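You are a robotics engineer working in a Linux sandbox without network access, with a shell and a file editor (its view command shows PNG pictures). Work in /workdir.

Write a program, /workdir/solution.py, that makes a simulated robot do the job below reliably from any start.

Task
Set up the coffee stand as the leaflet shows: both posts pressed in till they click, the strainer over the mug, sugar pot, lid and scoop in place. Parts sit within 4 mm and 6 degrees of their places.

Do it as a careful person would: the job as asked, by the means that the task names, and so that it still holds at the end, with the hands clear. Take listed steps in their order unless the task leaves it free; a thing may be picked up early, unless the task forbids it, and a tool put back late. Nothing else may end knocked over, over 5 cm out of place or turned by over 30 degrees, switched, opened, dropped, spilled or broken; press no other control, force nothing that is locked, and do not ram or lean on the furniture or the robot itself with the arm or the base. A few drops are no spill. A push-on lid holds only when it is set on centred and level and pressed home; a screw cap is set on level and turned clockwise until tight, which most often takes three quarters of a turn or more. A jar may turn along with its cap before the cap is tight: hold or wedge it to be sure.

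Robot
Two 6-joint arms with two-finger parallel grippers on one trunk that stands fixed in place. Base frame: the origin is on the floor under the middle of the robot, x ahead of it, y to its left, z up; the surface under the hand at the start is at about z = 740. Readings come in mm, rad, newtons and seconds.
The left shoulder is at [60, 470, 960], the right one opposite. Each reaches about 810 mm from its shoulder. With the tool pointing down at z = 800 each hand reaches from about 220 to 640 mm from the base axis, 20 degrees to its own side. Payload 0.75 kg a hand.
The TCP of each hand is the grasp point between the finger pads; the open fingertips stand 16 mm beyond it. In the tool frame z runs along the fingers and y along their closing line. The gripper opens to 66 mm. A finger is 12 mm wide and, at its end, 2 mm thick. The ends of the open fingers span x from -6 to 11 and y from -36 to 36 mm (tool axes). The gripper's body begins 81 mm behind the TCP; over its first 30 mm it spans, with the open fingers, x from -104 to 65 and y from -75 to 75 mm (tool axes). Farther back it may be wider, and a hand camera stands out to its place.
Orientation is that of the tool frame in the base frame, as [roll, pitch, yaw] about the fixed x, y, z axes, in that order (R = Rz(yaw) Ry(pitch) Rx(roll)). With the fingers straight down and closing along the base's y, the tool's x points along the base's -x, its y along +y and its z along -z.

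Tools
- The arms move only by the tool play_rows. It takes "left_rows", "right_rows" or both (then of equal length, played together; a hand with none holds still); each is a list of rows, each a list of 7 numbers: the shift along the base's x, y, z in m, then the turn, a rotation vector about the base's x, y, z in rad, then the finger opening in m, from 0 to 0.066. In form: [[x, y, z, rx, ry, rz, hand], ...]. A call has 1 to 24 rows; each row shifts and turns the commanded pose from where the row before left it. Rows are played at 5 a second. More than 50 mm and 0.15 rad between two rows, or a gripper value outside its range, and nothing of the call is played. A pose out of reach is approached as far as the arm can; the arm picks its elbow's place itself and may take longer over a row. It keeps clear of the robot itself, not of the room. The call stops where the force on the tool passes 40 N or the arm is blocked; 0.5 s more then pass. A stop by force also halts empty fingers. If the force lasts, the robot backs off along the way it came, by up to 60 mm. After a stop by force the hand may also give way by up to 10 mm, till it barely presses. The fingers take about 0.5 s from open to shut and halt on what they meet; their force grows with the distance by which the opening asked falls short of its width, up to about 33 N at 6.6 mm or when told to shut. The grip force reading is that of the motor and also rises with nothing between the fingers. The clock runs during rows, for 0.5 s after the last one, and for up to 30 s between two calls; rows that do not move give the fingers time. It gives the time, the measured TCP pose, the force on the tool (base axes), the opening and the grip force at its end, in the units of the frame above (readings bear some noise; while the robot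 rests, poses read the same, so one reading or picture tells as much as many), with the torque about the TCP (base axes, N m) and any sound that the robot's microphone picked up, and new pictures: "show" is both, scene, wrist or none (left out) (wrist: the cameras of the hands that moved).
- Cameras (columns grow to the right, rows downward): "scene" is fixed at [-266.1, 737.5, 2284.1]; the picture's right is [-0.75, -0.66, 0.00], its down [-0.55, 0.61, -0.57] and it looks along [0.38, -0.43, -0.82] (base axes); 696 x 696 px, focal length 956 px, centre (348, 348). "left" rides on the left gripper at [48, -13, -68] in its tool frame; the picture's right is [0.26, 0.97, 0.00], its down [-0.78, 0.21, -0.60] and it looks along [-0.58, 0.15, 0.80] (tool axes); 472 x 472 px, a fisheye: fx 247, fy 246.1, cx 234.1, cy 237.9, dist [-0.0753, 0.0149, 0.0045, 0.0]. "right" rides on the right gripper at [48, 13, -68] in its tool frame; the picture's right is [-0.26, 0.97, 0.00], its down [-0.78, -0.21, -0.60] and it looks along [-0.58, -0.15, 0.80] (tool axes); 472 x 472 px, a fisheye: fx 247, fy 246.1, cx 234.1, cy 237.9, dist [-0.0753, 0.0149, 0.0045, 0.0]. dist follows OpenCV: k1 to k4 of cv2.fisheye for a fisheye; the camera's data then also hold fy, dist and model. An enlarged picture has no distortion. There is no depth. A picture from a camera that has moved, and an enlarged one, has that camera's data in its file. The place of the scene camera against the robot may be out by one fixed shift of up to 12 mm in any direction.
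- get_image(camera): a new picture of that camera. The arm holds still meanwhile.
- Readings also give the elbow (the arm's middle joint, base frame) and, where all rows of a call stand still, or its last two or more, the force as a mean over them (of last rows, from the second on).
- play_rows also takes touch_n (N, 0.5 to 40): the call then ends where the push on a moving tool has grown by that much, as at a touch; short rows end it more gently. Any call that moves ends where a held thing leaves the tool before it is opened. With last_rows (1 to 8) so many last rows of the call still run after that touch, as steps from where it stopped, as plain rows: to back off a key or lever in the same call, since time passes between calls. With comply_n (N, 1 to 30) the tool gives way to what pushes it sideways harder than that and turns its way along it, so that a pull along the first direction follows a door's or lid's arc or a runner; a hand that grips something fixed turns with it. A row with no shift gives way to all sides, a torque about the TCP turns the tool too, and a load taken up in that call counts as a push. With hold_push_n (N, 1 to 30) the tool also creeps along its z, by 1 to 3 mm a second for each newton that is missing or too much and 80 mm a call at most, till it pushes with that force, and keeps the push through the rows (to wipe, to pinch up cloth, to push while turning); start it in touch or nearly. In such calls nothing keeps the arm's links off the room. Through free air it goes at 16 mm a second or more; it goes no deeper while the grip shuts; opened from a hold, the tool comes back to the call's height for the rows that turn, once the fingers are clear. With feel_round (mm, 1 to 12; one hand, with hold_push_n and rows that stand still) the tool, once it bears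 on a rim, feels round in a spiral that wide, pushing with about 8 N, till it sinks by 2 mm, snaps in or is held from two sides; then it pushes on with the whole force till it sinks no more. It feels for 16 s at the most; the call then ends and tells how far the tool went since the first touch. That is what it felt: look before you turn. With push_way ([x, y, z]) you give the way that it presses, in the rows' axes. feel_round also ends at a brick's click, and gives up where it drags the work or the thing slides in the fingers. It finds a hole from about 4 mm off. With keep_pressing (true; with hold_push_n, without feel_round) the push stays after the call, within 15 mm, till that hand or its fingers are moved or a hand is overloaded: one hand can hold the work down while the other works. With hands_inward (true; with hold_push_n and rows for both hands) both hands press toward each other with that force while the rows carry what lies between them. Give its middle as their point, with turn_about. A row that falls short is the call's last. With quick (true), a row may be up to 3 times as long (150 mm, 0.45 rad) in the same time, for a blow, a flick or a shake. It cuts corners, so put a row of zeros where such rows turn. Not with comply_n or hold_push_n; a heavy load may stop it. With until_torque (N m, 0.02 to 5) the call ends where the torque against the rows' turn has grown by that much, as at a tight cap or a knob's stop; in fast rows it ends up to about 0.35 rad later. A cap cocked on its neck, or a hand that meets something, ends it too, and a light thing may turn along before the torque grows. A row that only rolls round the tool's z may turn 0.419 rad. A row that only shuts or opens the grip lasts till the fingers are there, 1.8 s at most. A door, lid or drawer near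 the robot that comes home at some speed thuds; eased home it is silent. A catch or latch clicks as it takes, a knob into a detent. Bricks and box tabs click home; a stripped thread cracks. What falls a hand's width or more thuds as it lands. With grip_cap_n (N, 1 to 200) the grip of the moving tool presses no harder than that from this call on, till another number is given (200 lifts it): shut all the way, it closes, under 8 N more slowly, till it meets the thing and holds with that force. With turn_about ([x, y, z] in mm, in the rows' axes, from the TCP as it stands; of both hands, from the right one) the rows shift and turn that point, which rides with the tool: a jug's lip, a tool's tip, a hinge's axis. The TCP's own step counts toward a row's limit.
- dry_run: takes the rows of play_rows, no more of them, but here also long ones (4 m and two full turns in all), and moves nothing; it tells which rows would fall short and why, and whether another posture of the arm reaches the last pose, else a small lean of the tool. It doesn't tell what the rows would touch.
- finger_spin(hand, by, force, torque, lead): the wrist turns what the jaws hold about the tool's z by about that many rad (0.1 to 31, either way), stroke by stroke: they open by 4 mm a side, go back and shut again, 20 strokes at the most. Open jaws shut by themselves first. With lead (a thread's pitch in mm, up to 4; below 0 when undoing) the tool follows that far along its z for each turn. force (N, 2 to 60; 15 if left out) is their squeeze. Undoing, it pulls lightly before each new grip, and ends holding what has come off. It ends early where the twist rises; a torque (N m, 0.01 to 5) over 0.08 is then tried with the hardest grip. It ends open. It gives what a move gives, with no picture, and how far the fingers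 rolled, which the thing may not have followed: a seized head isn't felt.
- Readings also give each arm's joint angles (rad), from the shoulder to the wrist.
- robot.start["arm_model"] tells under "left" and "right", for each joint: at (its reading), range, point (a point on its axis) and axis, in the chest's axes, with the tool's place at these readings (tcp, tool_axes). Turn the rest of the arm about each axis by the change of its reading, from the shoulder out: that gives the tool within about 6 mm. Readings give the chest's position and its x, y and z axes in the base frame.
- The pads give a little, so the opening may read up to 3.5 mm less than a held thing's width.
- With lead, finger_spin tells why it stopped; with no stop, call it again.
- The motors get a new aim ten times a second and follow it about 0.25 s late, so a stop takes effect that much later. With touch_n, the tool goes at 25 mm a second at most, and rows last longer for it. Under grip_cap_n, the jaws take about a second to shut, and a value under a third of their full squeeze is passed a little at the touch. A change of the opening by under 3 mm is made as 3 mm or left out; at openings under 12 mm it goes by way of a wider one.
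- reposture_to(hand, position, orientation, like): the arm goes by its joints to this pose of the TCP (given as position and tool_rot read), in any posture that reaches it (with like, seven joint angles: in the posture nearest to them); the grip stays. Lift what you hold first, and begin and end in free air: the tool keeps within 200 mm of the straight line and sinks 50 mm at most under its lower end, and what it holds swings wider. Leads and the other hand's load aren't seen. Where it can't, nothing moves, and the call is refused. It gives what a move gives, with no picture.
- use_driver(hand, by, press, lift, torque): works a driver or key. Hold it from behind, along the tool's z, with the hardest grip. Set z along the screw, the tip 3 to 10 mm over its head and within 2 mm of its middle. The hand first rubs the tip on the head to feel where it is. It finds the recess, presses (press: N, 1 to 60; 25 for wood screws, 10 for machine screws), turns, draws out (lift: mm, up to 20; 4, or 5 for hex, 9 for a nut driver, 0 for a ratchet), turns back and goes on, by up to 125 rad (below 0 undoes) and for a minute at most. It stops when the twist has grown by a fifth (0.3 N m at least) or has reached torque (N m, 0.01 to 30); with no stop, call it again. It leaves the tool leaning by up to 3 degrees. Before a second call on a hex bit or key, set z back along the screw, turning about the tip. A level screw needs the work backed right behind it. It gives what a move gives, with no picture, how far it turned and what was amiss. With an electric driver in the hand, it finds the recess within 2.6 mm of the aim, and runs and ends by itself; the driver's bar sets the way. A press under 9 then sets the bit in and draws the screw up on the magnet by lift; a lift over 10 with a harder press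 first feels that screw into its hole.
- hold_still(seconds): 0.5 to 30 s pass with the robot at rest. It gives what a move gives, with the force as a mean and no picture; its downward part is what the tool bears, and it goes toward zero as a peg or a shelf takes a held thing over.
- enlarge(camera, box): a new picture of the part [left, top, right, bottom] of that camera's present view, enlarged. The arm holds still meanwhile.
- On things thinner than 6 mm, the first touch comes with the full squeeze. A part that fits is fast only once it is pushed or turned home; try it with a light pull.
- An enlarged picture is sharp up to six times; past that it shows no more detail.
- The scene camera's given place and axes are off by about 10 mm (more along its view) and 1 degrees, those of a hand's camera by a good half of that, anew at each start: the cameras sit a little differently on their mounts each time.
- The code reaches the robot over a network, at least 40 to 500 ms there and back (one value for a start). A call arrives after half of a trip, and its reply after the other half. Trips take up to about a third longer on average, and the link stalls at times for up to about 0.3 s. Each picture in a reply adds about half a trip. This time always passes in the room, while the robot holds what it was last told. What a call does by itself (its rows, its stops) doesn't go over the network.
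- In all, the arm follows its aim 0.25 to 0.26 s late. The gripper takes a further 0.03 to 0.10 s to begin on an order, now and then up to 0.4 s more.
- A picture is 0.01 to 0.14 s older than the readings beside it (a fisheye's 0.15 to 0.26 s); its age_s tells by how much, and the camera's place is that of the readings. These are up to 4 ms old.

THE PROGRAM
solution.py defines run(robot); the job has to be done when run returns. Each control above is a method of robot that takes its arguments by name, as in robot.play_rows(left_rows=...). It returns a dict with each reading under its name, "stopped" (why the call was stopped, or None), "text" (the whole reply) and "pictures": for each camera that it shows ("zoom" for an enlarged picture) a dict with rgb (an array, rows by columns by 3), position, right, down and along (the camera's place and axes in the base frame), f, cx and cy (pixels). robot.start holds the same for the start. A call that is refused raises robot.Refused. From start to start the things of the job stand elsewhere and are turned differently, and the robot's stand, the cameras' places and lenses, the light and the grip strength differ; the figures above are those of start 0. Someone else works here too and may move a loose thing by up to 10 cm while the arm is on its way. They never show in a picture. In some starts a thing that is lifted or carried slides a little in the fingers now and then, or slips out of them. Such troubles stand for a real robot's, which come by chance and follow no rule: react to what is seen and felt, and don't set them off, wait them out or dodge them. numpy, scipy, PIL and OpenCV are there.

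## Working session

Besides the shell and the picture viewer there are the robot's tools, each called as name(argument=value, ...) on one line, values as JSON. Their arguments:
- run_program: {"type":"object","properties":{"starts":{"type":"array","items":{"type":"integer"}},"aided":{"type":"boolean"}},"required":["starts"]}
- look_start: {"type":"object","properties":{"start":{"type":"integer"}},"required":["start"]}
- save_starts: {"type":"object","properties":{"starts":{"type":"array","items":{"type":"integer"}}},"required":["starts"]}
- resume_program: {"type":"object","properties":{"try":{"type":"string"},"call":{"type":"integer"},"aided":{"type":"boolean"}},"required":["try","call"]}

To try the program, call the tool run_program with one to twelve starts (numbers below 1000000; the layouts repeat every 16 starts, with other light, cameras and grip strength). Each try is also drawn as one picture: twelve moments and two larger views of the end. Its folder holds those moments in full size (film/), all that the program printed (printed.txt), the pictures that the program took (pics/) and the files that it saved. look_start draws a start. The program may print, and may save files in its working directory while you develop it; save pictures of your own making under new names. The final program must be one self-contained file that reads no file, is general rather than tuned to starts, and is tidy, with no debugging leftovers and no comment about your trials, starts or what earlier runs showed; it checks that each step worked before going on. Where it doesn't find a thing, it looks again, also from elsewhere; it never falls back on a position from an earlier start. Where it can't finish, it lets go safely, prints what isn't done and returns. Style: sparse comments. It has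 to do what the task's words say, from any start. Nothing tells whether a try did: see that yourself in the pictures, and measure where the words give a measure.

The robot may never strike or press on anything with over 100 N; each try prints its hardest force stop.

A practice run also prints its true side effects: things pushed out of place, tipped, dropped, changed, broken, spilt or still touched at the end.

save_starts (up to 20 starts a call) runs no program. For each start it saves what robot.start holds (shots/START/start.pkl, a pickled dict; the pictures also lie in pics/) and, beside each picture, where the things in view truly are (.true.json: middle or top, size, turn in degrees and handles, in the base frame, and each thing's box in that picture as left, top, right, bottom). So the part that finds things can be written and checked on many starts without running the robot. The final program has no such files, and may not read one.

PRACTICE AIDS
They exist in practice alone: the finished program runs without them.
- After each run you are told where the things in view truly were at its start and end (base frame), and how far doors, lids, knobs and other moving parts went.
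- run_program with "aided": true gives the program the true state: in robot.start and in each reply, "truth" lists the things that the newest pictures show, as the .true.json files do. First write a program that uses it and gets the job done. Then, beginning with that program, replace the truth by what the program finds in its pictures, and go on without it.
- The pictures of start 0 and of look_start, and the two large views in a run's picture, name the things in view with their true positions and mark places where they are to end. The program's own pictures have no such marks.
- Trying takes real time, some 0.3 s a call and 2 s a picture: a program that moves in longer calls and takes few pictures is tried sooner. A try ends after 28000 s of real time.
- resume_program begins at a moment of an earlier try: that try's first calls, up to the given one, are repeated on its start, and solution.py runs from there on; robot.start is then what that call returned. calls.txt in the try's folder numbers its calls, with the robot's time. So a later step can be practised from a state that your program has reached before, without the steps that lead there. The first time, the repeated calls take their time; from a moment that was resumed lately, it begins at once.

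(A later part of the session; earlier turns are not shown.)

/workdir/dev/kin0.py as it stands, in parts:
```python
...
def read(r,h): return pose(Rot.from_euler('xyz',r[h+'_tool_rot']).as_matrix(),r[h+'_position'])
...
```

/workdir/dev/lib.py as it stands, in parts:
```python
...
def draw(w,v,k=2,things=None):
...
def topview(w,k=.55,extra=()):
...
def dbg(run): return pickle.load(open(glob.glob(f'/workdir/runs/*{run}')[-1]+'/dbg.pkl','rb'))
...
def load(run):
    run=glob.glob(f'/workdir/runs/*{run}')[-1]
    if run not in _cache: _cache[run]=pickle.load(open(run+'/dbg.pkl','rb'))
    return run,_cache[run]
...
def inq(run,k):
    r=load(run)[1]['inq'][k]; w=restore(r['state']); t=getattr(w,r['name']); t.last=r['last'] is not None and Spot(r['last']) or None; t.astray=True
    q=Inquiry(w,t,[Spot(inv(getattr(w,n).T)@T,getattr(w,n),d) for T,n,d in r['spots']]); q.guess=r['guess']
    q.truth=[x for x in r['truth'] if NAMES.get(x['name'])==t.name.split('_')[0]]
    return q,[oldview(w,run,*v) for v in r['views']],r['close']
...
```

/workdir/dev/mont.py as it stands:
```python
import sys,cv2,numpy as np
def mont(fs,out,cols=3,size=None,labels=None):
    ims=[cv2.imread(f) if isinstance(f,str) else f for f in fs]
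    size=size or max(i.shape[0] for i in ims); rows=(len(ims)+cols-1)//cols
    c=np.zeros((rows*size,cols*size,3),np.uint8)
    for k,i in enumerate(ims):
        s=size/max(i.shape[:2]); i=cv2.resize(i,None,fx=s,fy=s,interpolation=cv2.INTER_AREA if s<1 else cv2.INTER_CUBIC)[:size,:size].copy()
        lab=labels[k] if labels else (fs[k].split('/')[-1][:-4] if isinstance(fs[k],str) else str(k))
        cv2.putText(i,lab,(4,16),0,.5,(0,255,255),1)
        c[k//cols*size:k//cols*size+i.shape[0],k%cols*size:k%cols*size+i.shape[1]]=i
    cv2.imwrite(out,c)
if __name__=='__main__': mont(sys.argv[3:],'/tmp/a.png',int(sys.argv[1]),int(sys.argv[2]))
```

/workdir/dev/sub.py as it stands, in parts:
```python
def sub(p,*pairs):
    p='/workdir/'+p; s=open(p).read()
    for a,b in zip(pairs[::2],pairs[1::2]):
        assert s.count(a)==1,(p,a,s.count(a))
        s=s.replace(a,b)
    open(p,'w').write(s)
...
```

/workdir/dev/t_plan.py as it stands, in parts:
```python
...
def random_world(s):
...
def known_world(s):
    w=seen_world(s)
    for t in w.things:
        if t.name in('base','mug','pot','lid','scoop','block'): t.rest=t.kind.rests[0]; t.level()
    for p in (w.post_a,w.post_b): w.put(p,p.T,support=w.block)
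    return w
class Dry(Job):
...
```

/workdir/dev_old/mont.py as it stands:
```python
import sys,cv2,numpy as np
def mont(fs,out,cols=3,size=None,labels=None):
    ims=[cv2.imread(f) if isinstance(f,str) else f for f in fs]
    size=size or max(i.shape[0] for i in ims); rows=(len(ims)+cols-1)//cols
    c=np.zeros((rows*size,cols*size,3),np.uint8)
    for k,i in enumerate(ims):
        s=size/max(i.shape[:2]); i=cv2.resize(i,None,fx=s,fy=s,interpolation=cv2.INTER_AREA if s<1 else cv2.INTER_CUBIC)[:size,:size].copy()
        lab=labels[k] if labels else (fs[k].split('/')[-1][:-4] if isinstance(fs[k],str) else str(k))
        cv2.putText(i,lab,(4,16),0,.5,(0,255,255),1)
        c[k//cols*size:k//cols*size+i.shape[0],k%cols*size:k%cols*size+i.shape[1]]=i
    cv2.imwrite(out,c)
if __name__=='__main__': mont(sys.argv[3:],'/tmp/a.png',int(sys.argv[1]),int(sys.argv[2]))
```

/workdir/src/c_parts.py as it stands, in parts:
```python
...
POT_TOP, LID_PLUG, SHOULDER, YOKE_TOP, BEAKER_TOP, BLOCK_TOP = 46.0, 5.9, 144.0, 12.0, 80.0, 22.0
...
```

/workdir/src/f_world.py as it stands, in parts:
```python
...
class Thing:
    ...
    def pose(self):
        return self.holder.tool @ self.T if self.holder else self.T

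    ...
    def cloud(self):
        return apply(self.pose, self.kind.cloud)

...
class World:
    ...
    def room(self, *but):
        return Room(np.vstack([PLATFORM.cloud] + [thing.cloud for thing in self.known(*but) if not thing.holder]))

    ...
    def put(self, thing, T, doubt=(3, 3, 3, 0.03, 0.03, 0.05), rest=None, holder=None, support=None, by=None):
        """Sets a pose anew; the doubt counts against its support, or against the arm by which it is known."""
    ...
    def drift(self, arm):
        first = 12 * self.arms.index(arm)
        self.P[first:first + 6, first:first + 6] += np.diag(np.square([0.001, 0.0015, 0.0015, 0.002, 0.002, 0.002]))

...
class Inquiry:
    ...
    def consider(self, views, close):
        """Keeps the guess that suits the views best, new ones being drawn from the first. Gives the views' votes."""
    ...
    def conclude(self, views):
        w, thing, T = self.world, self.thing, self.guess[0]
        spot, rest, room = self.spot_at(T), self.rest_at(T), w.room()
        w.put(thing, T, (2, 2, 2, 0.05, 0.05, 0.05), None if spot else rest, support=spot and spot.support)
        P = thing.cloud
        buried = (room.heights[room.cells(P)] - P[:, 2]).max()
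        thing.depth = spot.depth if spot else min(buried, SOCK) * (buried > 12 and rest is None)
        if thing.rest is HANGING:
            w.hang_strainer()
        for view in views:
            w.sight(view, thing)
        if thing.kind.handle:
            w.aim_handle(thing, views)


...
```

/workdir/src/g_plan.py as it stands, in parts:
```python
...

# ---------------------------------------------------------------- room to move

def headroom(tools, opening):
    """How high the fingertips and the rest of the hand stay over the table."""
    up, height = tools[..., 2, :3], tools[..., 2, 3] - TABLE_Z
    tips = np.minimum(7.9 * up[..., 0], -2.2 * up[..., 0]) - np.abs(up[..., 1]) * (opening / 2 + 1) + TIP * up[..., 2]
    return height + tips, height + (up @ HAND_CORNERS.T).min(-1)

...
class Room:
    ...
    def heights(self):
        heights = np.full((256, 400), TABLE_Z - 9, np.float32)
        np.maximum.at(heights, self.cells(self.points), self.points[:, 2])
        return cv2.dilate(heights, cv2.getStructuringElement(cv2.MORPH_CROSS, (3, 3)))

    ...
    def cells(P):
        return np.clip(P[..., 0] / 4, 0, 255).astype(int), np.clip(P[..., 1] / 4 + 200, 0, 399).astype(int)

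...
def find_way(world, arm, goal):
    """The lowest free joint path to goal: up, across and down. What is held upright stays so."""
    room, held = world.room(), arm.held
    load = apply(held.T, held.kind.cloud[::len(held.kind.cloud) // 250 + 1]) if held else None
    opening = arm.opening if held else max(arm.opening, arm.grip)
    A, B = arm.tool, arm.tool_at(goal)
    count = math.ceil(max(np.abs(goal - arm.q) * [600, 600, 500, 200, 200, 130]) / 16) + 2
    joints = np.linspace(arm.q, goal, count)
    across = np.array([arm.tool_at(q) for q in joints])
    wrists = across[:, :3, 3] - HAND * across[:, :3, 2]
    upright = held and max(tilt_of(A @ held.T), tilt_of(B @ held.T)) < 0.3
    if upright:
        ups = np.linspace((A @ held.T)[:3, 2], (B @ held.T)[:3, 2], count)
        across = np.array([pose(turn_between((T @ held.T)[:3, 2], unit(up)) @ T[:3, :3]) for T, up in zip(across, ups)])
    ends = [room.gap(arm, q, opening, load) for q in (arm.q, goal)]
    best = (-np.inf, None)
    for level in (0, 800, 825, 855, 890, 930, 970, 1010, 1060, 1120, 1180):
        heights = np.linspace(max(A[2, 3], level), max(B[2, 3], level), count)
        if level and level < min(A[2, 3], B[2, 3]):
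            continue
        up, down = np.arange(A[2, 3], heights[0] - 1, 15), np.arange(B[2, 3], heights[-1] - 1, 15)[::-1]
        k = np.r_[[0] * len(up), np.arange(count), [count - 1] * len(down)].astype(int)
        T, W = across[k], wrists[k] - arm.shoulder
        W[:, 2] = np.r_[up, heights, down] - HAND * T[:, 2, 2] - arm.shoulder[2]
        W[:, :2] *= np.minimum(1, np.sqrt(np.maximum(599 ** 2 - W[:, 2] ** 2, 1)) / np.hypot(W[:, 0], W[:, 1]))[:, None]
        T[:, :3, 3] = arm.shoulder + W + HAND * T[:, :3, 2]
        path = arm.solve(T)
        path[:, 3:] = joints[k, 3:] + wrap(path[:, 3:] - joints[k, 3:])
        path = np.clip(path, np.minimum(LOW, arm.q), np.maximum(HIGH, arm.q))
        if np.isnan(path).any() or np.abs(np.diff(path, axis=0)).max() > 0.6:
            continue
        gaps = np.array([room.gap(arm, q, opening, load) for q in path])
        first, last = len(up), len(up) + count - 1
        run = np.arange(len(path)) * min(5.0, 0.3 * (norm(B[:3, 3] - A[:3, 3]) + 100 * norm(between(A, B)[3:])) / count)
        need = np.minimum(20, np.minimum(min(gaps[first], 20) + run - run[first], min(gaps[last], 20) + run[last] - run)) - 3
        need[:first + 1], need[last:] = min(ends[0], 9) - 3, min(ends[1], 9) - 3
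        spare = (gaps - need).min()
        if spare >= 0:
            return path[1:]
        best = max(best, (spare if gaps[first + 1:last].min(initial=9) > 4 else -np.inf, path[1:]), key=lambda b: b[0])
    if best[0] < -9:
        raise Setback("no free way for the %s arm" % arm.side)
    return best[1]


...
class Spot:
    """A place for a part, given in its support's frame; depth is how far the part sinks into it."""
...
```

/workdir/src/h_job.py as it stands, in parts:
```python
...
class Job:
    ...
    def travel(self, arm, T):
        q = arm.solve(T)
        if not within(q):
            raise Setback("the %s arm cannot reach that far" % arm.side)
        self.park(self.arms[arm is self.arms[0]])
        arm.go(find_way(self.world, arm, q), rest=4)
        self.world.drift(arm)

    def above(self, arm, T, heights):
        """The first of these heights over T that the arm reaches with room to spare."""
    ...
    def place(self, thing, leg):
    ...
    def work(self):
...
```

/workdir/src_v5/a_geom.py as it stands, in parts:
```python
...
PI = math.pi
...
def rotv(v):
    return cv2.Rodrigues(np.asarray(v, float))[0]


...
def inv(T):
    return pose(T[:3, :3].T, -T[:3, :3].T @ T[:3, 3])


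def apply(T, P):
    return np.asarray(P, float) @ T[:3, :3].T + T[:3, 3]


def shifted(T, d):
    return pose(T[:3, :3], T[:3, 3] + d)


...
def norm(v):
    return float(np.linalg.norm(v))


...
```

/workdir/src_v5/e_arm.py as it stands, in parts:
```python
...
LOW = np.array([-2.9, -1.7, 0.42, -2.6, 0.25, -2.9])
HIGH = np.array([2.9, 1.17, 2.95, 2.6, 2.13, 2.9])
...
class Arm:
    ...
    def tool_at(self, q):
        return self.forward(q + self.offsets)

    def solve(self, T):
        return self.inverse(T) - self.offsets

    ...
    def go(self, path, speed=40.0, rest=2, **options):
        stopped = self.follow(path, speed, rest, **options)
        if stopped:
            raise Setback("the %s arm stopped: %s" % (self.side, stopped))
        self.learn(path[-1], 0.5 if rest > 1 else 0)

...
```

```bash
cd /workdir && cat dev/lib.py dev/ev.sh; ls; ls runs 2>/dev/null | tail -5; sh dev/ev.sh 016_start13 | cut -c1-260 | head -70
```

```text
import sys,json,glob,pickle,time,os
for f in sorted(glob.glob('/workdir/src/[a-z]_*.py')): exec(compile(open(f).read(),f,'exec'))
sys.path.insert(0,'/workdir/dev')
from mont import mont
np.set_printoptions(suppress=True,linewidth=200,precision=2)
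NAMES={'stand base':'base','coffee scoop':'scoop','enamel mug':'mug','sugar pot':'pot','sugar pot lid':'lid','ring yoke':'yoke','flannel strainer':'strainer','turned post':'post','strainer beaker':'beaker','yoke rest':'rest','peg block':'block'}
def note(*a): pass
def truths(s):
    th={}
    for f in glob.glob(f'/workdir/shots/{s%16}/pics/*.true.json'):
        for t in json.load(open(f))['things']: th[(t['name'],round(t['centre'][1]))]=t
    return list(th.values())
def compare(w,tr):
    o=[]
    for t in w.things:
        n=t.name.split('_')[0]
        if t.T is None: o.append(f'{t.name}:MISSING'); continue
        c=[x for x in tr if NAMES.get(x['name'])==n]
        if not c: continue
        m=apply(t.pose,{'mug':(0,-10,28),'strainer':(0,-24,-24)}.get(n,t.kind.mid)); x=min(c,key=lambda x:norm(m-x['centre'])); e=m-x['centre']
        yaw=yaw_of(t.pose) if n!='scoop' else math.atan2(t.pose[1,0],t.pose[0,0])
        f=2 if n=='scoop' else t.kind.fold; ey=wrap((yaw-x['yaw']*DEG)*f)/f/DEG if f else 0
        o.append(f'{t.name[:6]} {norm(e[:2]):.1f}'+(f'z{e[2]:.0f}' if abs(e[2])>1.5 else '')+(f'@{ey:.0f}' if abs(ey)>1.5 else '')+('!!' if norm(e)>5 or abs(ey)>6 else ''))
    return ' '.join(o)
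def draw(w,v,k=2,things=None):
    v.locate(); im=cv2.resize(v.raw[:,:,::-1],None,fx=k,fy=k,interpolation=cv2.INTER_CUBIC); op=round(v.opening,1)
    items=[(t.kind.shape,v.tool@t.T if t.holder else t.T,w.scenery(v,t)) for t in (things or w.known()) if not t.holder or t.holder is v.arm]+[(fingers(op,0,30),v.tool,[(fingers(op,30),v.tool)]+w.scenery(v)[1:])]
    for parts,T,oth in items:
        o=Outline(v,parts,T,oth)
        if len(o)<2: continue
        o.search(4); m,t=o.match(T,2)
        for u,mm,tt,ww in zip(o.uv,m,t,o.weight):
            cv2.circle(im,tuple(int(a) for a in (u*k-.5)*16),18,(0,255,0) if abs(mm)<1.5 and tt/ww>.25 else ((0,0,255) if ww>.9 else (0,200,255)),-1,cv2.LINE_AA,4)
    return im
def mkarms(s=0):
    class R: start=pickle.load(open(f'/workdir/shots/{s%16}/start.pkl','rb'))
    return [Arm(R,h) for h in ('left','right')]
def mkview(arms,rec):
    side,tag,q,op,f,c,raw=rec; a=arms[side=='right']; a.q,a.opening=q,op; v=View(dict(f=f,cx=c[0],cy=c[1],rgb=raw),a); v.tag=tag; return v
def truth_world(s):
    arms=mkarms(s); w=World(arms); tr={}
    for t in truths(s): tr.setdefault(NAMES.get(t['name']),[]).append(t)
    def P(t,z=740): return flat_pose(*t['centre'][:2],z,t['yaw']*DEG)
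    def at(th,T,mid,c): w.put(th,shifted(T,(np.array(c)-apply(T,mid))*[1,1,0]))
    for n in ('base','pot','lid','rest'):
        if n in tr: w.put(getattr(w,n),P(tr[n][0]))
    t=tr['mug'][0]; at(w.mug,P(t),(0,-10,28),t['centre'])
    t=tr['strainer'][0]; at(w.strainer,P(t,820),(0,-24,-24),t['centre']); w.put(w.beaker,flat_pose(*w.strainer.T[:2,3],740))
    t=tr['yoke'][0]; w.put(w.yoke,P(t,t['centre'][2]-6))
    t=tr['scoop'][0]; at(w.scoop,P(t,0)@SCOOP.rests[0],SCOOP.mid,t['centre'])
    a,b=sorted(tr['post'],key=lambda t:t['centre'][1]); w.put(w.post_a,P(a,748)); w.put(w.post_b,P(b,748))
    d=np.subtract(b['centre'],a['centre']); w.put(w.block,flat_pose(*a['centre'][:2],740,math.atan2(d[1],d[0])))
    w.put(w.leaflet,flat_pose(875,60,740))
    return w
def survey_file(s): return pickle.load(open(f'/workdir/runs/00{8+(s>7)}_start{s}/views.pkl','rb'))
def seen_world(s):
    w=World(mkarms(s)); T=survey_file(s)[1]
    for t in w.things: w.put(t,T[t.name])
    if w.scoop.T[2,1]<0: w.scoop.T=w.scoop.T@pose(rot_z(PI))
    w.post_a.depth=w.post_b.depth=14; w.strainer.depth=60
    return w
def topview(w,k=.55,extra=()):
    im=np.full((int(640*k),int(1150*k),3),235,np.uint8); f=lambda P:np.c_[(600-P[:,1])*k,(830-P[:,0])*k].astype(int)
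    for a in w.arms:
        for r in (590,690): cv2.circle(im,tuple(f(a.shoulder[None])[0].tolist()),int(r*k),(200,200,200),1)
    col=dict(base=(60,100,170),leaflet=(150,150,150),block=(90,190,210),beaker=(120,120,120),rest=(90,190,210),mug=(170,60,20),pot=(0,0,200),lid=(0,0,120),scoop=(0,150,0),post_a=(0,0,0),post_b=(0,0,0),yoke=(30,70,140),strainer=(160,0,160))
    for t in w.known():
        P=t.cloud
        if t.name=='base': P=P[(P[:,2]<760)|(np.abs(t.kind.cloud[:,1]+56)<1)]; P=P[P[:,2]>745]
        for u in f(P): cv2.circle(im,tuple(u.tolist()),0,col[t.name])
    for P in extra:
        for u in f(P): cv2.circle(im,tuple(u.tolist()),1,(255,0,0))
    return im
def dbg(run): return pickle.load(open(glob.glob(f'/workdir/runs/*{run}')[-1]+'/dbg.pkl','rb'))
def aims(run):
    S=dbg(run); arms=dict(zip(('left','right'),mkarms())); C={}; out=[]; last={}; bias={}
    for i,(n,k,r,p) in enumerate(S['replies']):
        if n=='reposture_to': C[k['hand']]=pose(Rotation.from_euler('xyz',k['orientation']).as_matrix(),k['position']); arms[k['hand']].note(r); last[k['hand']]=(arms[k['hand']].inverse(C[k['hand']]),arms[k['hand']].q)
        if n!='play_rows': continue
        for side,a in arms.items():
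            if side+'_rows' in k and C.get(side) is not None:
                for row in k[side+'_rows']: C[side]=nudged(C[side],np.r_[np.array(row[:3])*1000,row[3:6]])
                a.note(r)
                if r['stopped']: C[side]=a.read
                elif 'hold_push_n' in k: C[side]=None; continue
                nxt=S['replies'][i+1] if i+1<len(S['replies']) else [0]; cam=nxt[0]=='enlarge' and nxt[1]['camera']==side
                if cam: bias[side]=between(a.read,camera_of(nxt[3]['zoom'])@inv(CAMERAS[side]))
                a.q=a.inverse(nudged(a.read,bias.get(side,np.zeros(6))))
                aim=a.inverse(C[side]); out.append(dict(i=i+1,side=side,aim=aim,q=a.q,aim0=last[side][0],q0=last[side][1],rows=len(k[side+'_rows']),stopped=r['stopped'],cam=cam,force=a.force,t=r['clock'],arm=a)); last[side]=(aim,a.q)
    return out
def snap(run,call,name=None,k=0):
    run=glob.glob(f'/workdir/runs/*{run}')[-1]; S=_cache.setdefault(run,None) or _cache.__setitem__(run,pickle.load(open(run+'/dbg.pkl','rb'))) or _cache[run]
    s=[s for s in S['snaps'] if s[0]==call and name in (None,s[1])][k]; call,name,side,q,op,f,c,st,fit,r=s
    arms=mkarms(); w=World(arms); w.P=st['P'].astype(float)
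    for a,x in zip(arms,st['arms']): a.offsets,a.camera,a.white,a.q,a.opening,a.grip=x
    for t in w.things:
        t.T,t.rest,h,sup,t.seat,t.depth=st['things'][t.name]; t.holder=h and arms[h=='right']; t.support=sup and getattr(w,sup)
        if h: t.holder.held=t
    a=arms[side=='right']; keep=a.q,a.opening; a.q,a.opening=q,op
    v=View(dict(f=f,cx=c[0],cy=c[1],rgb=cv2.imread(sorted(glob.glob(f'{run}/pics/*_zoom.png'),key=lambda f:int(f.split('/')[-1].split('_')[0]))[sum(x[0]=='enlarge' for x in S['replies'][:call])-1])[:,:,::-1].copy()),a); a.q,a.opening=keep
    t=getattr(w,name); t.fitT=fit
    return w,v,t
_cache={}

def show(items,cols=3,size=600,fit=True):
    ims=[];labs=[]
    for it in items:
        w,v,t=snap(*it)
        if fit: t.T=inv(v.tool)@t.fitT if t.holder else t.fitT
        ims.append(draw(w,v,2,[t])); labs.append(' '.join(map(str,it)))
    mont(ims,'/tmp/a.png',cols,size,labs)
def loose(w,v,t,T=None,shape=None,sig=(4,4,4,.1,.1,.1),n=6):
    v.locate(); T=t.fitT if T is None else T; S=np.diag(np.square(sig)); oth=w.scenery(v,t); rng=np.random.default_rng(0)
    return max((refine(v,shape or t.kind.shape,shifted(T,rng.normal(size=3)*1.5*(k>0)),T,S,oth,(20,12,7,4)) for k in range(n)),key=lambda f:f.quality)
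def restore(st):
    arms=mkarms(); w=World(arms); w.P=st['P'].astype(float)
    for a,x in zip(arms,st['arms']): a.offsets,a.camera,a.white,a.q,a.opening,a.grip=x
    for t in w.things:
        t.T,t.rest,h,sup,t.seat,t.depth=st['things'][t.name]; t.holder=h and arms[h=='right']; t.support=sup and getattr(w,sup)
        if h: t.holder.held=t
    return w
def load(run):
    run=glob.glob(f'/workdir/runs/*{run}')[-1]
    if run not in _cache: _cache[run]=pickle.load(open(run+'/dbg.pkl','rb'))
    return run,_cache[run]
def oldview(w,run,call,side,q,op,f,c):
    run,S=load(run); a=w.arms[side=='right']; keep=a.q,a.opening; a.q,a.opening=q,op
    v=View(dict(f=f,cx=c[0],cy=c[1],rgb=cv2.imread(sorted(glob.glob(f'{run}/pics/*_zoom.png'),key=lambda f:int(f.split('/')[-1].split('_')[0]))[sum(x[0]=='enlarge' for x in S['replies'][:call])-1])[:,:,::-1].copy()),a); a.q,a.opening=keep
    return v
def inq(run,k):
    r=load(run)[1]['inq'][k]; w=restore(r['state']); t=getattr(w,r['name']); t.last=r['last'] is not None and Spot(r['last']) or None; t.astray=True
    q=Inquiry(w,t,[Spot(inv(getattr(w,n).T)@T,getattr(w,n),d) for T,n,d in r['spots']]); q.guess=r['guess']
    q.truth=[x for x in r['truth'] if NAMES.get(x['name'])==t.name.split('_')[0]]
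    return q,[oldview(w,run,*v) for v in r['views']],r['close']
def showguess(q,views,T):
    q.world.put(q.thing,T); ims=[draw(q.world,v,2,[q.thing]) for v in views]; q.thing.T=None; return ims
for r in $*; do echo == $r; grep -E "DROP|=====|SETBACK|REMEDY.*True|INQ.*close|drawn|REFUSED|Trace|Error|left the tool" runs/$r/log.txt | sed 's/array(//g; s/  */ /g; s/\. / /g; s/\.,/,/g; s/\.\]/]/g; s/\[ /[/g; s/\.0,/,/g; s/\.0\]/]/g; s/ is not where it was/ gone/' | cut -c1-${W:-175}; done
dev
dev_old
pics
runs
shots
solution.py
src
src_old
src_v2
src_v3
src_v4
src_v5
start0
015_start9
016_start10
016_start11
016_start13
016_start14
== 016_start13
 100.6 #41 STOP play_rows stopped in row 6 (left hand): the held thing left the tool; the commanded pose is now the measured one
 100.6 #41 SETBACK the mug gone
 107.9 #46 INQ1 mug close p46 1.37[1.37][519 -122 762]t90 1.37[1.37][519 -122 762]t90 true [([520, -103, 771], 90)] [14s]
 134.7 #51 INQ3 mug close p51 1.12[0.99, 1.38][520 -119 759]t91 1.12[1.05, 1.3][522 -109 759]t91 true [([520, -103, 771], 90)] [17s]
 134.7 #51 DROP found mug ([520, -105, 776]), [0.9, -0.4, -0 ]), None) [([520, -103, 771], 90)]
 134.7 #51 REMEDY open_route mug True [1.0s]
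 134.7 #51 ===== mug no hand can bring the mug there
 198.5 #66 DROP pot 12 of 13 [346 -53.2 818.8]
 198.5 #66 SETBACK the pot gone
 205.8 #71 INQ5 pot close p71 0.91[0.94][403 22 760]t91 0.87[0.96][404 22 758]t91 true [([397, 20, 764], 89)] [5s]
 215.4 #74 INQ7 pot close p74 1.03[1.24, 0.95][403 20 759]t91 1.01[1.24, 0.95][403 20 758]t91 true [([397, 20, 764], 89)] [12s]
 215.4 #74 DROP found pot ([401, 20, 762]), [0.1, 1 , -0 ]), None) [([397, 20, 764], 89)]
 288.1 #106 ===== pot
 340.0 #129 DROP lid 34 of 43 [421 -47.2 881.2]
 340.0 #129 SETBACK the lid gone
 355.6 #136 INQ9 lid close p136 1.67[1.6][444 -68 751]t0 1.67[1.6][443 -67 753]t0 true [([442, -66, 753], 0)] [5s]
 371.5 #141 INQ11 lid close p141 1.68[1.63, 1.58][443 -67 752]t0 1.67[1.61, 1.59][443 -67 752]t0 true [([442, -66, 753], 0)] [9s]
 371.5 #141 DROP found lid ([443, -67, 753]), [0, -0, 1]), None) [([442, -66, 753], 0)]
 431.4 #170 ===== lid
 534.8 #217 DROP scoop 5 of 6 [624.3 95.9 823.9]
 534.8 #217 SETBACK the scoop gone
 546.2 #223 INQ13 scoop close p223 0.94[0.94][659 93 761]t116 0.94[0.94][659 93 761]t116 true [([655, 95, 765], 116)] [6s]
 564.4 #228 INQ15 scoop close p228 0.75[0.51, 0.98][657 93 764]t116 0.73[0.5, 0.96][658 93 763]t116 true [([655, 95, 765], 116)] [11s]
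 564.4 #228 DROP found scoop ([657, 93, 764]), [-0.2, -0.9, -0.4]), None) [([655, 95, 765], 116)]
 564.4 #228 REMEDY open_route scoop True [1.4s]
 564.4 #228 ===== scoop no hand can bring the scoop there
 632.7 #247 DROP post_b 5 of 18 [606.2 379.8 1018.3]
 632.7 #247 SETBACK the post_b gone
 640.4 #252 INQ17 post_b close p252 1.07[1.07][943 388 750]t90 1.07[1.07][943 388 751]t90 true [([941, 392, 750], 91), ([574, 406, 828], 13)] [4s]
 650.8 #255 INQ19 post_b close p255 1.04[1.01, 1.06][943 387 751]t91 1.04[1.01, 1.06][943 387 751]t91 true [([941, 392, 750], 91), ([574, 406, 828], 13)] [12s]
 650.8 #255 DROP found post_b ([943, 387, 751]), [-0, 1, -0]), None) [([941, 392, 750], 91), ([574, 406, 828], 13)]
 650.8 #255 REMEDY open_route post_b True [1.5s]
 650.8 #255 ===== post_b no hand can bring the post_b there
 685.6 #258 SETBACK the post_a gone
 690.6 #261 INQ21 post_a close p261 0.83[0.76][577 407 825]t9 0.83[0.76][577 405 824]t10 true [([941, 392, 750], 91), ([574, 406, 828], 13)] [6s]
 702.4 #264 INQ23 post_a close p264 0.65[0.64, 0.79][578 404 827]t12 0.65[0.65, 0.76][577 405 829]t12 true [([941, 392, 750], 91), ([574, 406, 828], 13)] [10s]
 702.4 #264 DROP found post_a ([579, 403, 824]), [0.2, -0.1, 1 ]), None) [([941, 392, 750], 91), ([574, 406, 828], 13)]
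 749.1 #282 DROP post_a 5 of 6 [600.6 273.7 851.3]
 749.1 #282 SETBACK the post_a gone
 756.7 #287 INQ25 post_a close p287 0.51[0.44][600 274 829]t0 0.51[0.44][600 274 829]t0 true [([941, 392, 750], 91), ([596, 277, 830], 0)] [4s]
 765.9 #290 INQ27 post_a close p290 0.41[0.24, 0.45][599 275 830]t0 0.41[0.24, 0.45][599 275 830]t0 true [([941, 392, 750], 91), ([596, 277, 830], 0)] [7s]
 778.9 #293 INQ29 post_a close p293 0.48[0.55, 0.24, 0.45][599 274 831]t0 0.48[0.55, 0.24, 0.45][599 274 831]t0 true [([941, 392, 750], 91), ([596, 277, 830], 0)] [10s]
 778.9 #293 DROP found post_a ([600, 274, 831]), [0, 0, 1]), 'base') [([941, 392, 750], 91), ([596, 277, 830], 0)]
 819.5 #311 ===== post_a
 833.3 #317 ===== mug no hand can bring the mug there
 833.3 #317 ===== scoop no hand can bring the scoop there
 833.3 #317 ===== post_b no hand can bring the post_b there
 882.9 #325 ===== mug no hand can bring the mug there
 882.9 #325 ===== scoop no hand can bring the scoop there
 882.9 #325 ===== post_b no hand can bring the post_b there
```

```bash
cd /workdir && ls runs | tr '\n' ' '; grep -l "left the tool" runs/*/log.txt; python3 dev/log.py 016_start13 85 101 1 | cut -c1-220; cat dev/log.py
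```

```text
002_start6 003_start1 004_start15 004_start4 004_start9 005_start4 005_start9 006_start25 006_start9 007_start0 007_start10 007_start11 007_start12 007_start13 007_start15 007_start2 007_start3 007_start5 007_start6 007_start7 007_start8 008_start0 008_start1 008_start2 008_start3 008_start4 008_start5 008_start6 008_start7 009_start10 009_start11 009_start12 009_start13 009_start14 009_start15 009_start8 009_start9 010_start0 011_start1 011_start14 011_start15 011_start9 012_start16 012_start26 012_start27 012_start31 013_start1 013_start2 013_start3 013_start4 014_start12 014_start3 014_start5 014_start8 015_start0 015_start6 015_start7 015_start9 016_start10 016_start11 016_start13 016_start14 runs/011_start9/log.txt
runs/012_start27/log.txt
runs/014_start12/log.txt
runs/016_start10/log.txt
runs/016_start13/log.txt
runs/016_start14/log.txt
 91.7 #37 at [-0.8 -0.5 2.6] [-5.4 10.2 1.9] 
 93.7 #38 grip 0 -> 52.4 f[-3.3 5.8 2.9] 
 96.0 #40 PLAN mug left cost0.4 w55.5 gc0.0 lean34>35 to base[597.3 217.1 757.7] 
 100.6 #41 STOP play_rows stopped in row 6 (left hand): the held thing left the tool; the commanded pose is now the measured one 
 100.6 #41 SETBACK the mug is not where it was 
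import sys,re,glob
run=glob.glob(f'/workdir/runs/*{sys.argv[1]}')[-1]; t0=float(sys.argv[2]) if len(sys.argv)>2 else 0; t1=float(sys.argv[3]) if len(sys.argv)>3 else 1e9; lvl=int(sys.argv[4]) if len(sys.argv)>4 else 1
first=None
for l in open(run+'/log.txt'):
    try: t=float(l.split()[0])
    except: print(l[:200].rstrip()); continue
    if not t0<=t<=t1: continue
    l=re.sub(r'\s+',' ',l).replace('[ ','[').replace(' ]',']').replace('-0. ','0 ').replace('. ',' ').replace('.]',']').replace(' [0.0s]','')
    if ' see ' in l:
        if lvl==0 or ' None q0.00' in l: continue
        m=re.search(r' d\[(.*?)\]\[(.*?)\]',l); d=[abs(float(x)) for x in m[1].split()]; a=[abs(float(x)) for x in m[2].split()]
        if lvl==1 and ('#26 ' in l or ' None ' in l or (' True ' in l and max(d)<1.5 and max(a[:2])<1.5)): continue
    if lvl<2 and (' settle ' in l or '#26 ' in l): continue
    print(l[:190])
```

```bash
cd /workdir && cat > /tmp/slip.py <<'E'
exec(open('/workdir/dev/lib.py').read())
for run in sorted(glob.glob('/workdir/runs/01*')):
    try: S=pickle.load(open(run+'/dbg.pkl','rb'))
    except Exception as e: continue
    R=S['replies']
    for i,(n,k,r,p) in enumerate(R):
        if r.get('stopped') and 'left the tool' in r['stopped']:
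            side='left' if 'left_rows' in k else 'right'; rows=np.array(k[side+'_rows'])
            m=int(r['stopped'].split('row ')[1].split()[0])
            if rows[:,6].max()>0: continue
            # time since grip
            j=i
            while j>0 and not (R[j][0]=='play_rows' and side+'_rows' in R[j][1] and R[j][1][side+'_rows'][0][6]>0): j-=1
            print(run[-11:],i,side,'row',m,'of',len(rows),'t since grip',round(r['clock']-R[j+1][2]['clock'],1),'grip pos',R[j+1][2][side+'_position'],'now',r[side+'_position'],'step',np.linalg.norm(rows[max(0,m-3):m,:3],axis=1)*1000, r.get('heard'))
E
python3 /tmp/slip.py
```

```text
012_start27 74 right row 5 of 21 t since grip 5.7 grip pos [608.2, -213.3, 788.5] now [591.6, -181.2, 929.1] step [37.1  35.9  37.39] None
014_start12 150 left row 17 of 24 t since grip 10.5 grip pos [664.0, 262.4, 757.3] now [519.1, 93.1, 967.0] step [19.6  27.97 18.61] thud
014_start12 370 right row 7 of 8 t since grip 2.4 grip pos [311.9, 68.3, 757.1] now [310.9, 69.0, 781.3] step [2.81 0.   0.  ] None
016_start10 144 left row 5 of 23 t since grip 5.5 grip pos [316.8, -128.1, 774.4] now [367.3, -103.9, 891.0] step [37.78 33.47 38.51] None
016_start13 40 left row 6 of 20 t since grip 6.9 grip pos [417.0, -100.5, 776.9] now [469.2, -47.5, 888.2] step [32.87 37.62 38.03] None
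016_start14 173 left row 3 of 9 t since grip 1.7 grip pos [666.2, 479.1, 759.0] now [665.9, 478.9, 767.2] step [24.64  4.41  5.41] None
```

```bash
cd /workdir && export OMP_NUM_THREADS=1 OPENBLAS_NUM_THREADS=1 && cat dev/sub.py dev/t_plan.py dev/plans.sh dev/t_fall.py | cut -c1-260; cat > /tmp/t.py <<'E'
exec(open('/workdir/dev/lib.py').read())
q,views,close=inq('016_start13',3); w=q.world
q.consider(views,True); q.conclude(views); t=q.thing
print(t.middle,t.T, t.depth)
cv2.imwrite('/tmp/b.png',topview(w,1.2))
ims=[draw(w,v,2,[t,w.strainer,w.beaker]) for v in views]
mont(ims+[topview(w,1.2)[100:700,500:1100]],'/tmp/a.png',3,600,['a','b','top'])
pickle.dump({x.name:(x.T,x.depth) for x in w.things},open('/tmp/w13.pkl','wb'))
E
python3 /tmp/t.py
```

```text
def sub(p,*pairs):
    p='/workdir/'+p; s=open(p).read()
    for a,b in zip(pairs[::2],pairs[1::2]):
        assert s.count(a)==1,(p,a,s.count(a))
        s=s.replace(a,b)
    open(p,'w').write(s)
def cut(p,a,b,new):
    p='/workdir/'+p; s=open(p).read(); assert s.count(a)==1,(a,s.count(a)); i=s.index(a); j=s.index(b,i+1) if b else len(s)
    open(p,'w').write(s[:i]+new+s[j:])
exec(open('/workdir/dev/lib.py').read())
def random_world(s):
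    rng=np.random.default_rng(s); w=World(mkarms(0)); U=rng.uniform; dy=U(-50,170) if rng.random()<.6 else U(-50,30)
    def drop(t,x,y,yaw,rest=None,far=735,gap=12):
        for _ in range(3000):
            T=flat_pose(U(*x),U(*y)+dy,0,U(*yaw)*DEG)@(t.kind.rests[0] if rest is None else rest); T=shifted(T,(T[:3,3]-apply(T,t.kind.mid))*[1,1,0]*(t is w.scoop)); P=apply(T,t.kind.cloud)
            if min(norm(apply(T,t.kind.mid)[:2]-a.shoulder[:2]) for a in w.arms)<far and P[:,0].min()>215 and all(cKDTree(o.cloud[:,:2]).query(P[:,:2])[0].min()>gap for o in w.known()): return w.put(t,T)
        raise Exception
    drop(w.leaflet,(870,920),(-30,30),(-8,8),far=2000); drop(w.block,(550,660),(250,330),(74,110)); drop(w.rest,(420,480),(250,310),(85,95))
    drop(w.strainer,(515,670),(-260,-160),(-55,20),pose(p=(0,0,820)),far=680); w.put(w.beaker,flat_pose(*w.strainer.T[:2,3],740)); w.strainer.depth=60
    drop(w.base,(330,600),(-40,80),(0,360),far=680)
    for t in (w.mug,w.pot,w.lid): drop(t,(290,705),(-470,90),(0,360))
    drop(w.scoop,(400,735),(-110,380),(0,360)); T=w.rest.T; w.rest.T=None
    drop(w.yoke,(300,450) if rng.random()<.85 else (300,650),(0,300),(0,360)); w.rest.T=T
    if cKDTree(w.rest.cloud[:,:2]).query(w.yoke.cloud[:,:2])[0].min()<2: w.yoke.T[2,3]+=12
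    for p,x in ((w.post_a,0),(w.post_b,60)): w.put(p,w.block.T@flat_pose(x,0,8),support=w.block); p.depth=14
    return w
def known_world(s):
    w=seen_world(s)
    for t in w.things:
        if t.name in('base','mug','pot','lid','scoop','block'): t.rest=t.kind.rests[0]; t.level()
    for p in (w.post_a,w.post_b): w.put(p,p.T,support=w.block)
    return w
class Dry(Job):
    def __init__(s,w): s.world,s.arms,s.txt,s.total,s.shunned,s.troubles,s.cur=w,w.arms,'',0,[],{},None
    def pick(s,t,leg):
        w=s.world; A,B=leg.pick,leg.drop; nm=t.name[:4]+t.name[5:6]*(t.kind is POST)
        if s.cur is not t: s.txt+=f" {nm}:{leg.cost:.1f}"; s.total+=leg.cost; s.cur=t
        s.txt+=f' {leg.arm.side[0].upper()}{math.acos(-A[2,2])/DEG:.0f}'+(f'>{math.acos(-B[2,2])/DEG:.0f}' if abs(A[2,2]-B[2,2])>.02 else '')+'*'*(leg.grip.cost>1.4)+'!'*(leg.gap<2.5)
        s.hold(t,leg)
    def hold(s,t,leg):
        arm=leg.arm; arm.q=arm.solve(shifted(leg.pick,30*Z)); s.world.put(t,inv(leg.pick)@t.T,holder=arm); arm.held=t; t.grip=leg.grip; t.depth=0
    def place(s,t,leg):
        w=s.world; sp=leg.spot; arm=leg.arm
        if isinstance(sp,Stroke):
            s.txt+=f' RAKE{np.round(sp.pull[:2]).tolist()}'; arm.q=arm.solve(shifted(leg.drop,sp.pull+30*Z)); th=sp.support; w.put(th,shifted(th.T,sp.pull-10*unit(sp.pull)),rest=th.rest); return
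        s.txt+=(sp.support.name[:2] if sp.support and sp is not t.goal else '' if sp.support else 't'+'f'*(sp.rest is None))
        arm.held=None; w.put(t,sp.T,rest=sp.rest,support=sp.support); t.depth=sp.depth; t.fast=sp.clicks; t.astray=not sp.support and sp.rest is None
    def press_again(s,p):
        if not find_route(s.world,s.world.room(p),p,[p.goal],[],(),pin_grips()+grips_of(POST)): raise NoRoute('no press')
        p.fast=True; s.txt+=' P'
    def survey(s): pass
    def inspect(s): raise StopIteration
    def finish(s,t):
        try: Job.finish(s,t)
        except Stuck: s.txt+=f' FAIL-{t.name}'; s.world.put(t,t.goal.T,support=t.goal.support); t.fast=t.goal.clicks
        s.txt+=' |'; s.cur=None
def dry(s):
    w=known_world(s) if s<16 else random_world(s); j=Dry(w); t=time.time()
    try: j.work()
    except StopIteration: pass
    print(s,f'{time.time()-t:.0f}s {j.total:.0f}',j.txt,flush=True)
if __name__=='__main__':
  for s in eval(sys.argv[1]): dry(s)
cd /workdir; export OMP_NUM_THREADS=1 OPENBLAS_NUM_THREADS=1
python3 dev/t_plan.py "list($1)[::2]" > /tmp/p0 2>&1 & python3 dev/t_plan.py "list($1)[1::2]" > /tmp/p1 2>&1; wait; sort -n /tmp/p0 /tmp/p1 > /tmp/plans
import sys
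_a=sys.argv; __name__='x'; exec(open('/workdir/dev/t_plan.py').read())
def fallen(s,name,k):
    w=known_world(s%16); j=Dry(w); rng=np.random.default_rng(s); t0=time.time()
    place=j.place
    def pl(t,leg):
        place(t,leg)
        if not t.holder and not t.support and any(abs(t.T[2,:3]@b[2,:3])>.9999 for b in t.kind.brinks):
            r=t.kind.rests[0] if t.kind.rests else t.kind.falls[rng.integers(2)]; m=t.middle; T=flat_pose(0,0,0,rng.uniform(0,6.3))@r
            w.put(t,shifted(T,(m-apply(T,t.kind.mid))*[1,1,0]),rest=r if t.kind.rests else None); j.txt+='~'
    j.place=pl
    for t,g in j.steps():
        t.goal=g
        if t.name.startswith(name): break
        w.put(t,g.T,support=g.support); t.fast=g.clicks; t.depth=g.depth
    a,b=t.middle,g.T[:3,3]; room=w.room(t); tree=cKDTree(room.points[:,:2])
    for _ in range(3000):
        r=t.kind.falls[k%len(t.kind.falls)] if t.kind.falls else t.kind.rests[0]
        T=flat_pose(0,0,0,rng.uniform(0,6.3))@r; p=a+(b-a)*rng.uniform(0,1.2)+rng.normal(size=3)*50
        T=shifted(T,(p-apply(T,t.kind.mid))*[1,1,0])
        if tree.query(apply(T,t.kind.cloud)[:,:2])[0].min()>1 and p[0]>230: break
    w.put(t,T); t.astray=True; t.depth=0; gap=tree.query(t.cloud[:,:2])[0].min()
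    j.finish(t); print(s,name,k,f'{time.time()-t0:.0f}s',t.T is not None and p[:2].round(),f'gap{gap:.0f}',j.txt,flush=True)
for name,k in eval(_a[1]):
    for s in eval(_a[2]): fallen(s,name,k)
[ 520.42 -105.37  775.58] [[  -0.06   -0.18    0.98  491.3 ]
 [  -0.37   -0.91   -0.19 -108.51]
 [   0.93   -0.37   -0.01  772.4 ]
 [   0.      0.      0.      1.  ]] 60.0
```

View /tmp/a.png

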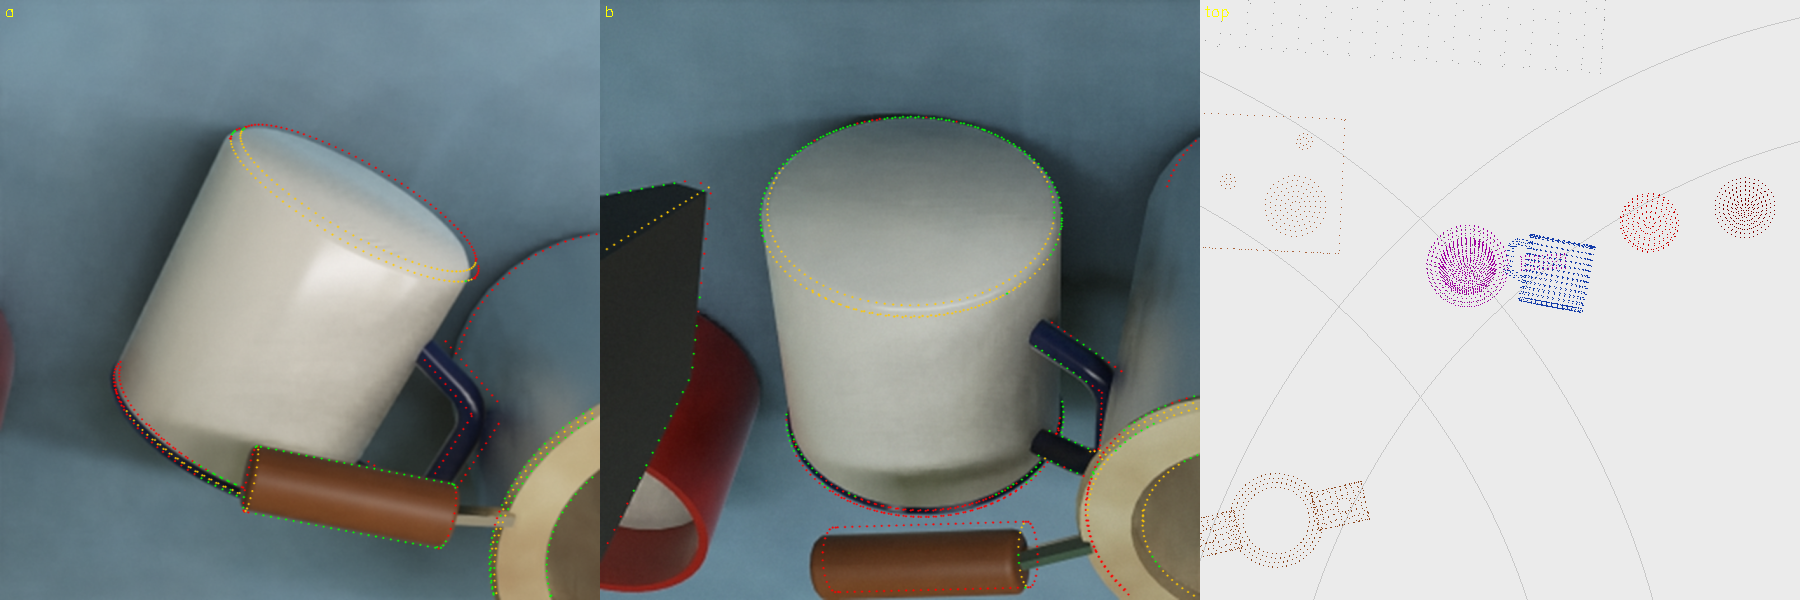

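```bash
cd /workdir && export OMP_NUM_THREADS=1 OPENBLAS_NUM_THREADS=1 && cp -r src src_v6 && cat > /tmp/e.py <<'E'
exec(open('/workdir/dev/sub.py').read())
sub('src/g_plan.py',
'''    """The lowest free joint path to goal: up, across and down. What is held upright stays so."""''',
'''    """The lowest free joint path to goal: up, across and down. A load goes round things rather than over, and stays upright."""''',
'''    best = (-np.inf, None)
    for level in (0, 800, 825, 855, 890, 930, 970, 1010, 1060, 1120, 1180):
''','''    bow = np.outer(np.sin(np.linspace(0, PI, count)), np.cross(Z, B[:3, 3] - A[:3, 3]))
    best = (-np.inf, None)
    for level, detour in itertools.product(LEVELS, DETOURS if held and norm(bow[count // 2]) > 80 else (0,)):
''',
'''        T, W = across[k], wrists[k] - arm.shoulder
''','''        T, W = across[k], wrists[k] + detour * bow[k] - arm.shoulder
''',
'''        best = max(best, (spare if gaps[first + 1:last].min(initial=9) > 4 else -np.inf, path[1:]), key=lambda b: b[0])
''','''        if spare > best[0] and gaps[first + 1:last].min(initial=9) > 4:
            best = spare, path[1:]
''',
'''# ---------------------------------------------------------------- room to move

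''','''# ---------------------------------------------------------------- room to move

LEVELS = 0, 800, 825, 855, 890, 930, 970, 1010, 1060, 1120, 1180
DETOURS = 0, 0.15, -0.15, 0.3, -0.3, 0.5, -0.5


''')
sub('src/f_world.py',
'''        w, thing, T = self.world, self.thing, self.guess[0]
''','''        w, thing, T = self.world, self.thing, self.guess[0]
        if thing is w.yoke and T[2, 2] < 0:
            T = T @ pose(rotv(PI * X), YOKE_TOP * Z)
''')
sub('src/h_job.py','''        arm.go(find_way(self.world, arm, q), rest=4)
        self.world.drift(arm)''','''        arm.go(find_way(self.world, arm, q), 30 if arm.held else 40, 4)
        self.world.drift(arm)''')
E
python3 /tmp/e.py
cat > dev/t_way.py <<'E'
import sys
_a=sys.argv; __name__='x'; exec(open('/workdir/dev/t_plan.py').read())
def ways(s):
    w=known_world(s) if s<16 else random_world(s); j=Dry(w); place=j.place; out=[]; paths=[]
    def hold(t,leg):
        arm=leg.arm; lift=Spot(t.T,None,t.depth).lift; arm.q=arm.solve(shifted(leg.pick,lift*Z)); w.put(t,inv(leg.pick)@t.T,holder=arm); arm.held=t; t.grip=leg.grip; t.depth=0; arm.opening=leg.grip.width; arm.grip=0
    def pl(t,leg):
        global DETOURS
        arm=leg.arm; goal=arm.solve(j.above(arm,shifted(leg.drop,leg.spot.lift*Z),(30,15))); keep=DETOURS; r=[]; room=w.room()
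        for DETOURS in ((0,),keep):
            t0=time.time()
            try: p=find_way(w,arm,goal)
            except Setback: r.append('X'); continue
            P=[apply(arm.tool_at(q)@t.T,t.kind.cloud[::7]) for q in p]; h=[x[:,2].min()-740 for x in P]
            over=np.mean([(room.heights[room.cells(x)]>775).any() for x in P])
            r.append(f'{np.mean(h):.0f}/{over*100:.0f}')
            stat[len(r)-1].append((np.mean(h),over,time.time()-t0,len(p),min(a-b for q in p for a,b in [(min((q-LOW).min(),(HIGH-q).min()),0)])))
        paths.append(np.array([x.mean(0) for x in P]))
        out.append(t.name[:4]+':'+'>'.join(r)); place(t,leg)
    j.hold,j.place=hold,pl
    try: j.work()
    except StopIteration: pass
    print(s,*out,flush=True)
    cv2.imwrite(f'/tmp/way{s}.png',topview(known_world(s) if s<16 else random_world(s),.8,paths))
stat=[[],[]]
for s in eval(_a[1]): ways(s)
for x in stat: print(np.mean(x,0),np.max(x,0),np.min(x,0))
E
(python3 dev/t_way.py "range(0,16,2)" > /tmp/w0 2>&1 & python3 dev/t_way.py "range(1,16,2)" > /tmp/w1 2>&1; wait; cat /tmp/w0 /tmp/w1)
```

```text
0 mug:47/0>47/0 pot:58/0>47/0 lid:68/18>68/18 scoo:72/0>44/0 scoo:137/0>108/0 post:174/6>107/7 post:106/0>72/0 yoke:122/33>122/33 stra:154/54>154/54
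2 mug:54/0>47/0 pot:107/14>47/0 lid:68/15>68/15 scoo:64/0>63/0 scoo:51/0>51/0 post:170/17>105/15 post:53/0>53/0 yoke:169/38>123/34 stra:154/60>154/60
4 mug:54/0>54/0 mug:47/0>47/0 pot:58/0>47/0 lid:67/35>67/35 scoo:40/0>40/0 scoo:108/0>47/0 post:168/9>72/0 post:103/16>53/0 yoke:133/47>121/24 stra:110/100>110/100 stra:154/71>154/71
6 mug:47/0>47/0 pot:104/25>58/0 lid:78/29>74/13 scoo:167/26>57/0 scoo:95/0>63/0 post:169/16>72/0 post:103/16>53/0 yoke:124/23>124/23 stra:154/100>154/100
8 mug:97/24>68/16 pot:104/24>76/0 lid:67/17>67/17 post:X>59/0 post:161/5>63/0 scoo:90/29>40/0 scoo:106/0>46/0 post:53/0>53/0 post:106/0>72/0 yoke:121/33>121/33 stra:110/100>110/100 stra:176/100>155/70
10 mug:47/0>47/0 pot:103/19>103/19 lid:40/0>40/0 lid:111/38>67/12 scoo:38/0>38/0 post:131/10>53/0 post:106/16>72/0 yoke:132/30>122/26 stra:162/100>155/83
12 mug:47/0>47/0 pot:108/37>47/0 lid:67/18>67/18 post:157/15>52/0 scoo:149/29>117/5 scoo:55/0>55/0 post:173/10>108/14 post:53/0>53/0 yoke:169/57>142/53 stra:177/86>155/61
14 mug:54/0>54/0 pot:47/0>47/0 lid:40/0>40/0 lid:68/17>68/17 scoo:161/6>161/6 scoo:55/0>55/0 post:168/2>72/0 post:106/14>72/0 yoke:157/20>119/11 stra:162/95>155/75
[104.46   0.22   0.25  31.55   0.3 ] [177.25   1.     0.95  62.     0.62] [37.9   0.    0.03  7.    0.  ]
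[79.82  0.16  0.66 27.22  0.3 ] [161.38   1.     4.37  56.     0.62] [37.9   0.    0.03  7.    0.  ]
1 mug:54/0>47/0 pot:106/24>47/0 lid:69/31>69/31 scoo:182/25>121/0 scoo:135/0>46/0 post:174/8>72/0 post:108/9>73/0 yoke:122/21>122/21 stra:154/64>154/64
3 mug:54/0>47/0 pot:47/0>47/0 lid:90/17>90/17 scoo:114/0>86/14 scoo:112/57>89/61 post:53/0>53/0 post:106/16>72/0 yoke:155/43>133/41 stra:110/100>110/100 stra:154/58>154/58
5 mug:47/0>47/0 pot:47/0>47/0 lid:111/17>67/18 scoo:118/0>118/0 scoo:50/0>50/0 scoo:87/15>54/0 post:176/20>72/0 post:71/0>71/0 yoke:173/47>121/31 stra:153/35>153/35
7 mug:47/0>47/0 pot:47/0>47/0 lid:90/43>68/18 scoo:58/0>40/0 scoo:139/11>106/12 post:172/8>53/0 post:72/0>72/0 yoke:153/51>132/38 stra:154/54>154/54 stra:205/100>196/100
9 mug:47/0>47/0 pot:106/0>47/0 lid:79/30>79/30 scoo:40/0>40/0 post:173/10>106/0 post:105/0>72/0 yoke:121/27>121/27 stra:154/92>154/92
11 mug:47/0>47/0 pot:125/15>94/0 pot:47/0>47/0 lid:109/14>39/0 lid:68/37>68/37 scoo:38/0>38/0 post:164/15>71/0 post:104/19>53/0 yoke:168/46>123/21 stra:122/34>110/100 stra:160/46>160/46
13 mug:97/20>47/0 pot:102/7>40/0 pot:102/0>47/0 lid:40/0>40/0 lid:89/19>68/18 scoo:208/17>66/0 scoo:61/0>61/0 scoo:93/19>63/0 post:170/20>105/12 post:53/0>53/0 yoke:150/26>121/30 stra:123/22>123/22 stra:163/91>155/81
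15 mug:104/0>56/0 pot:47/0>47/0 lid:68/18>68/18 scoo:116/33>88/25 scoo:42/0>42/0 post:168/5>71/0 post:105/18>71/0 yoke:187/34>187/34 stra:153/47>153/47 stra:197/100>197/100
[109.71   0.22   0.23  33.02   0.3 ] [207.75   1.     1.09  67.     0.66] [38.1   0.    0.02  8.    0.  ]
[84.36  0.18  0.73 28.58  0.3 ] [196.88   1.     5.89  60.     0.66] [38.1   0.    0.02  8.    0.  ]
```

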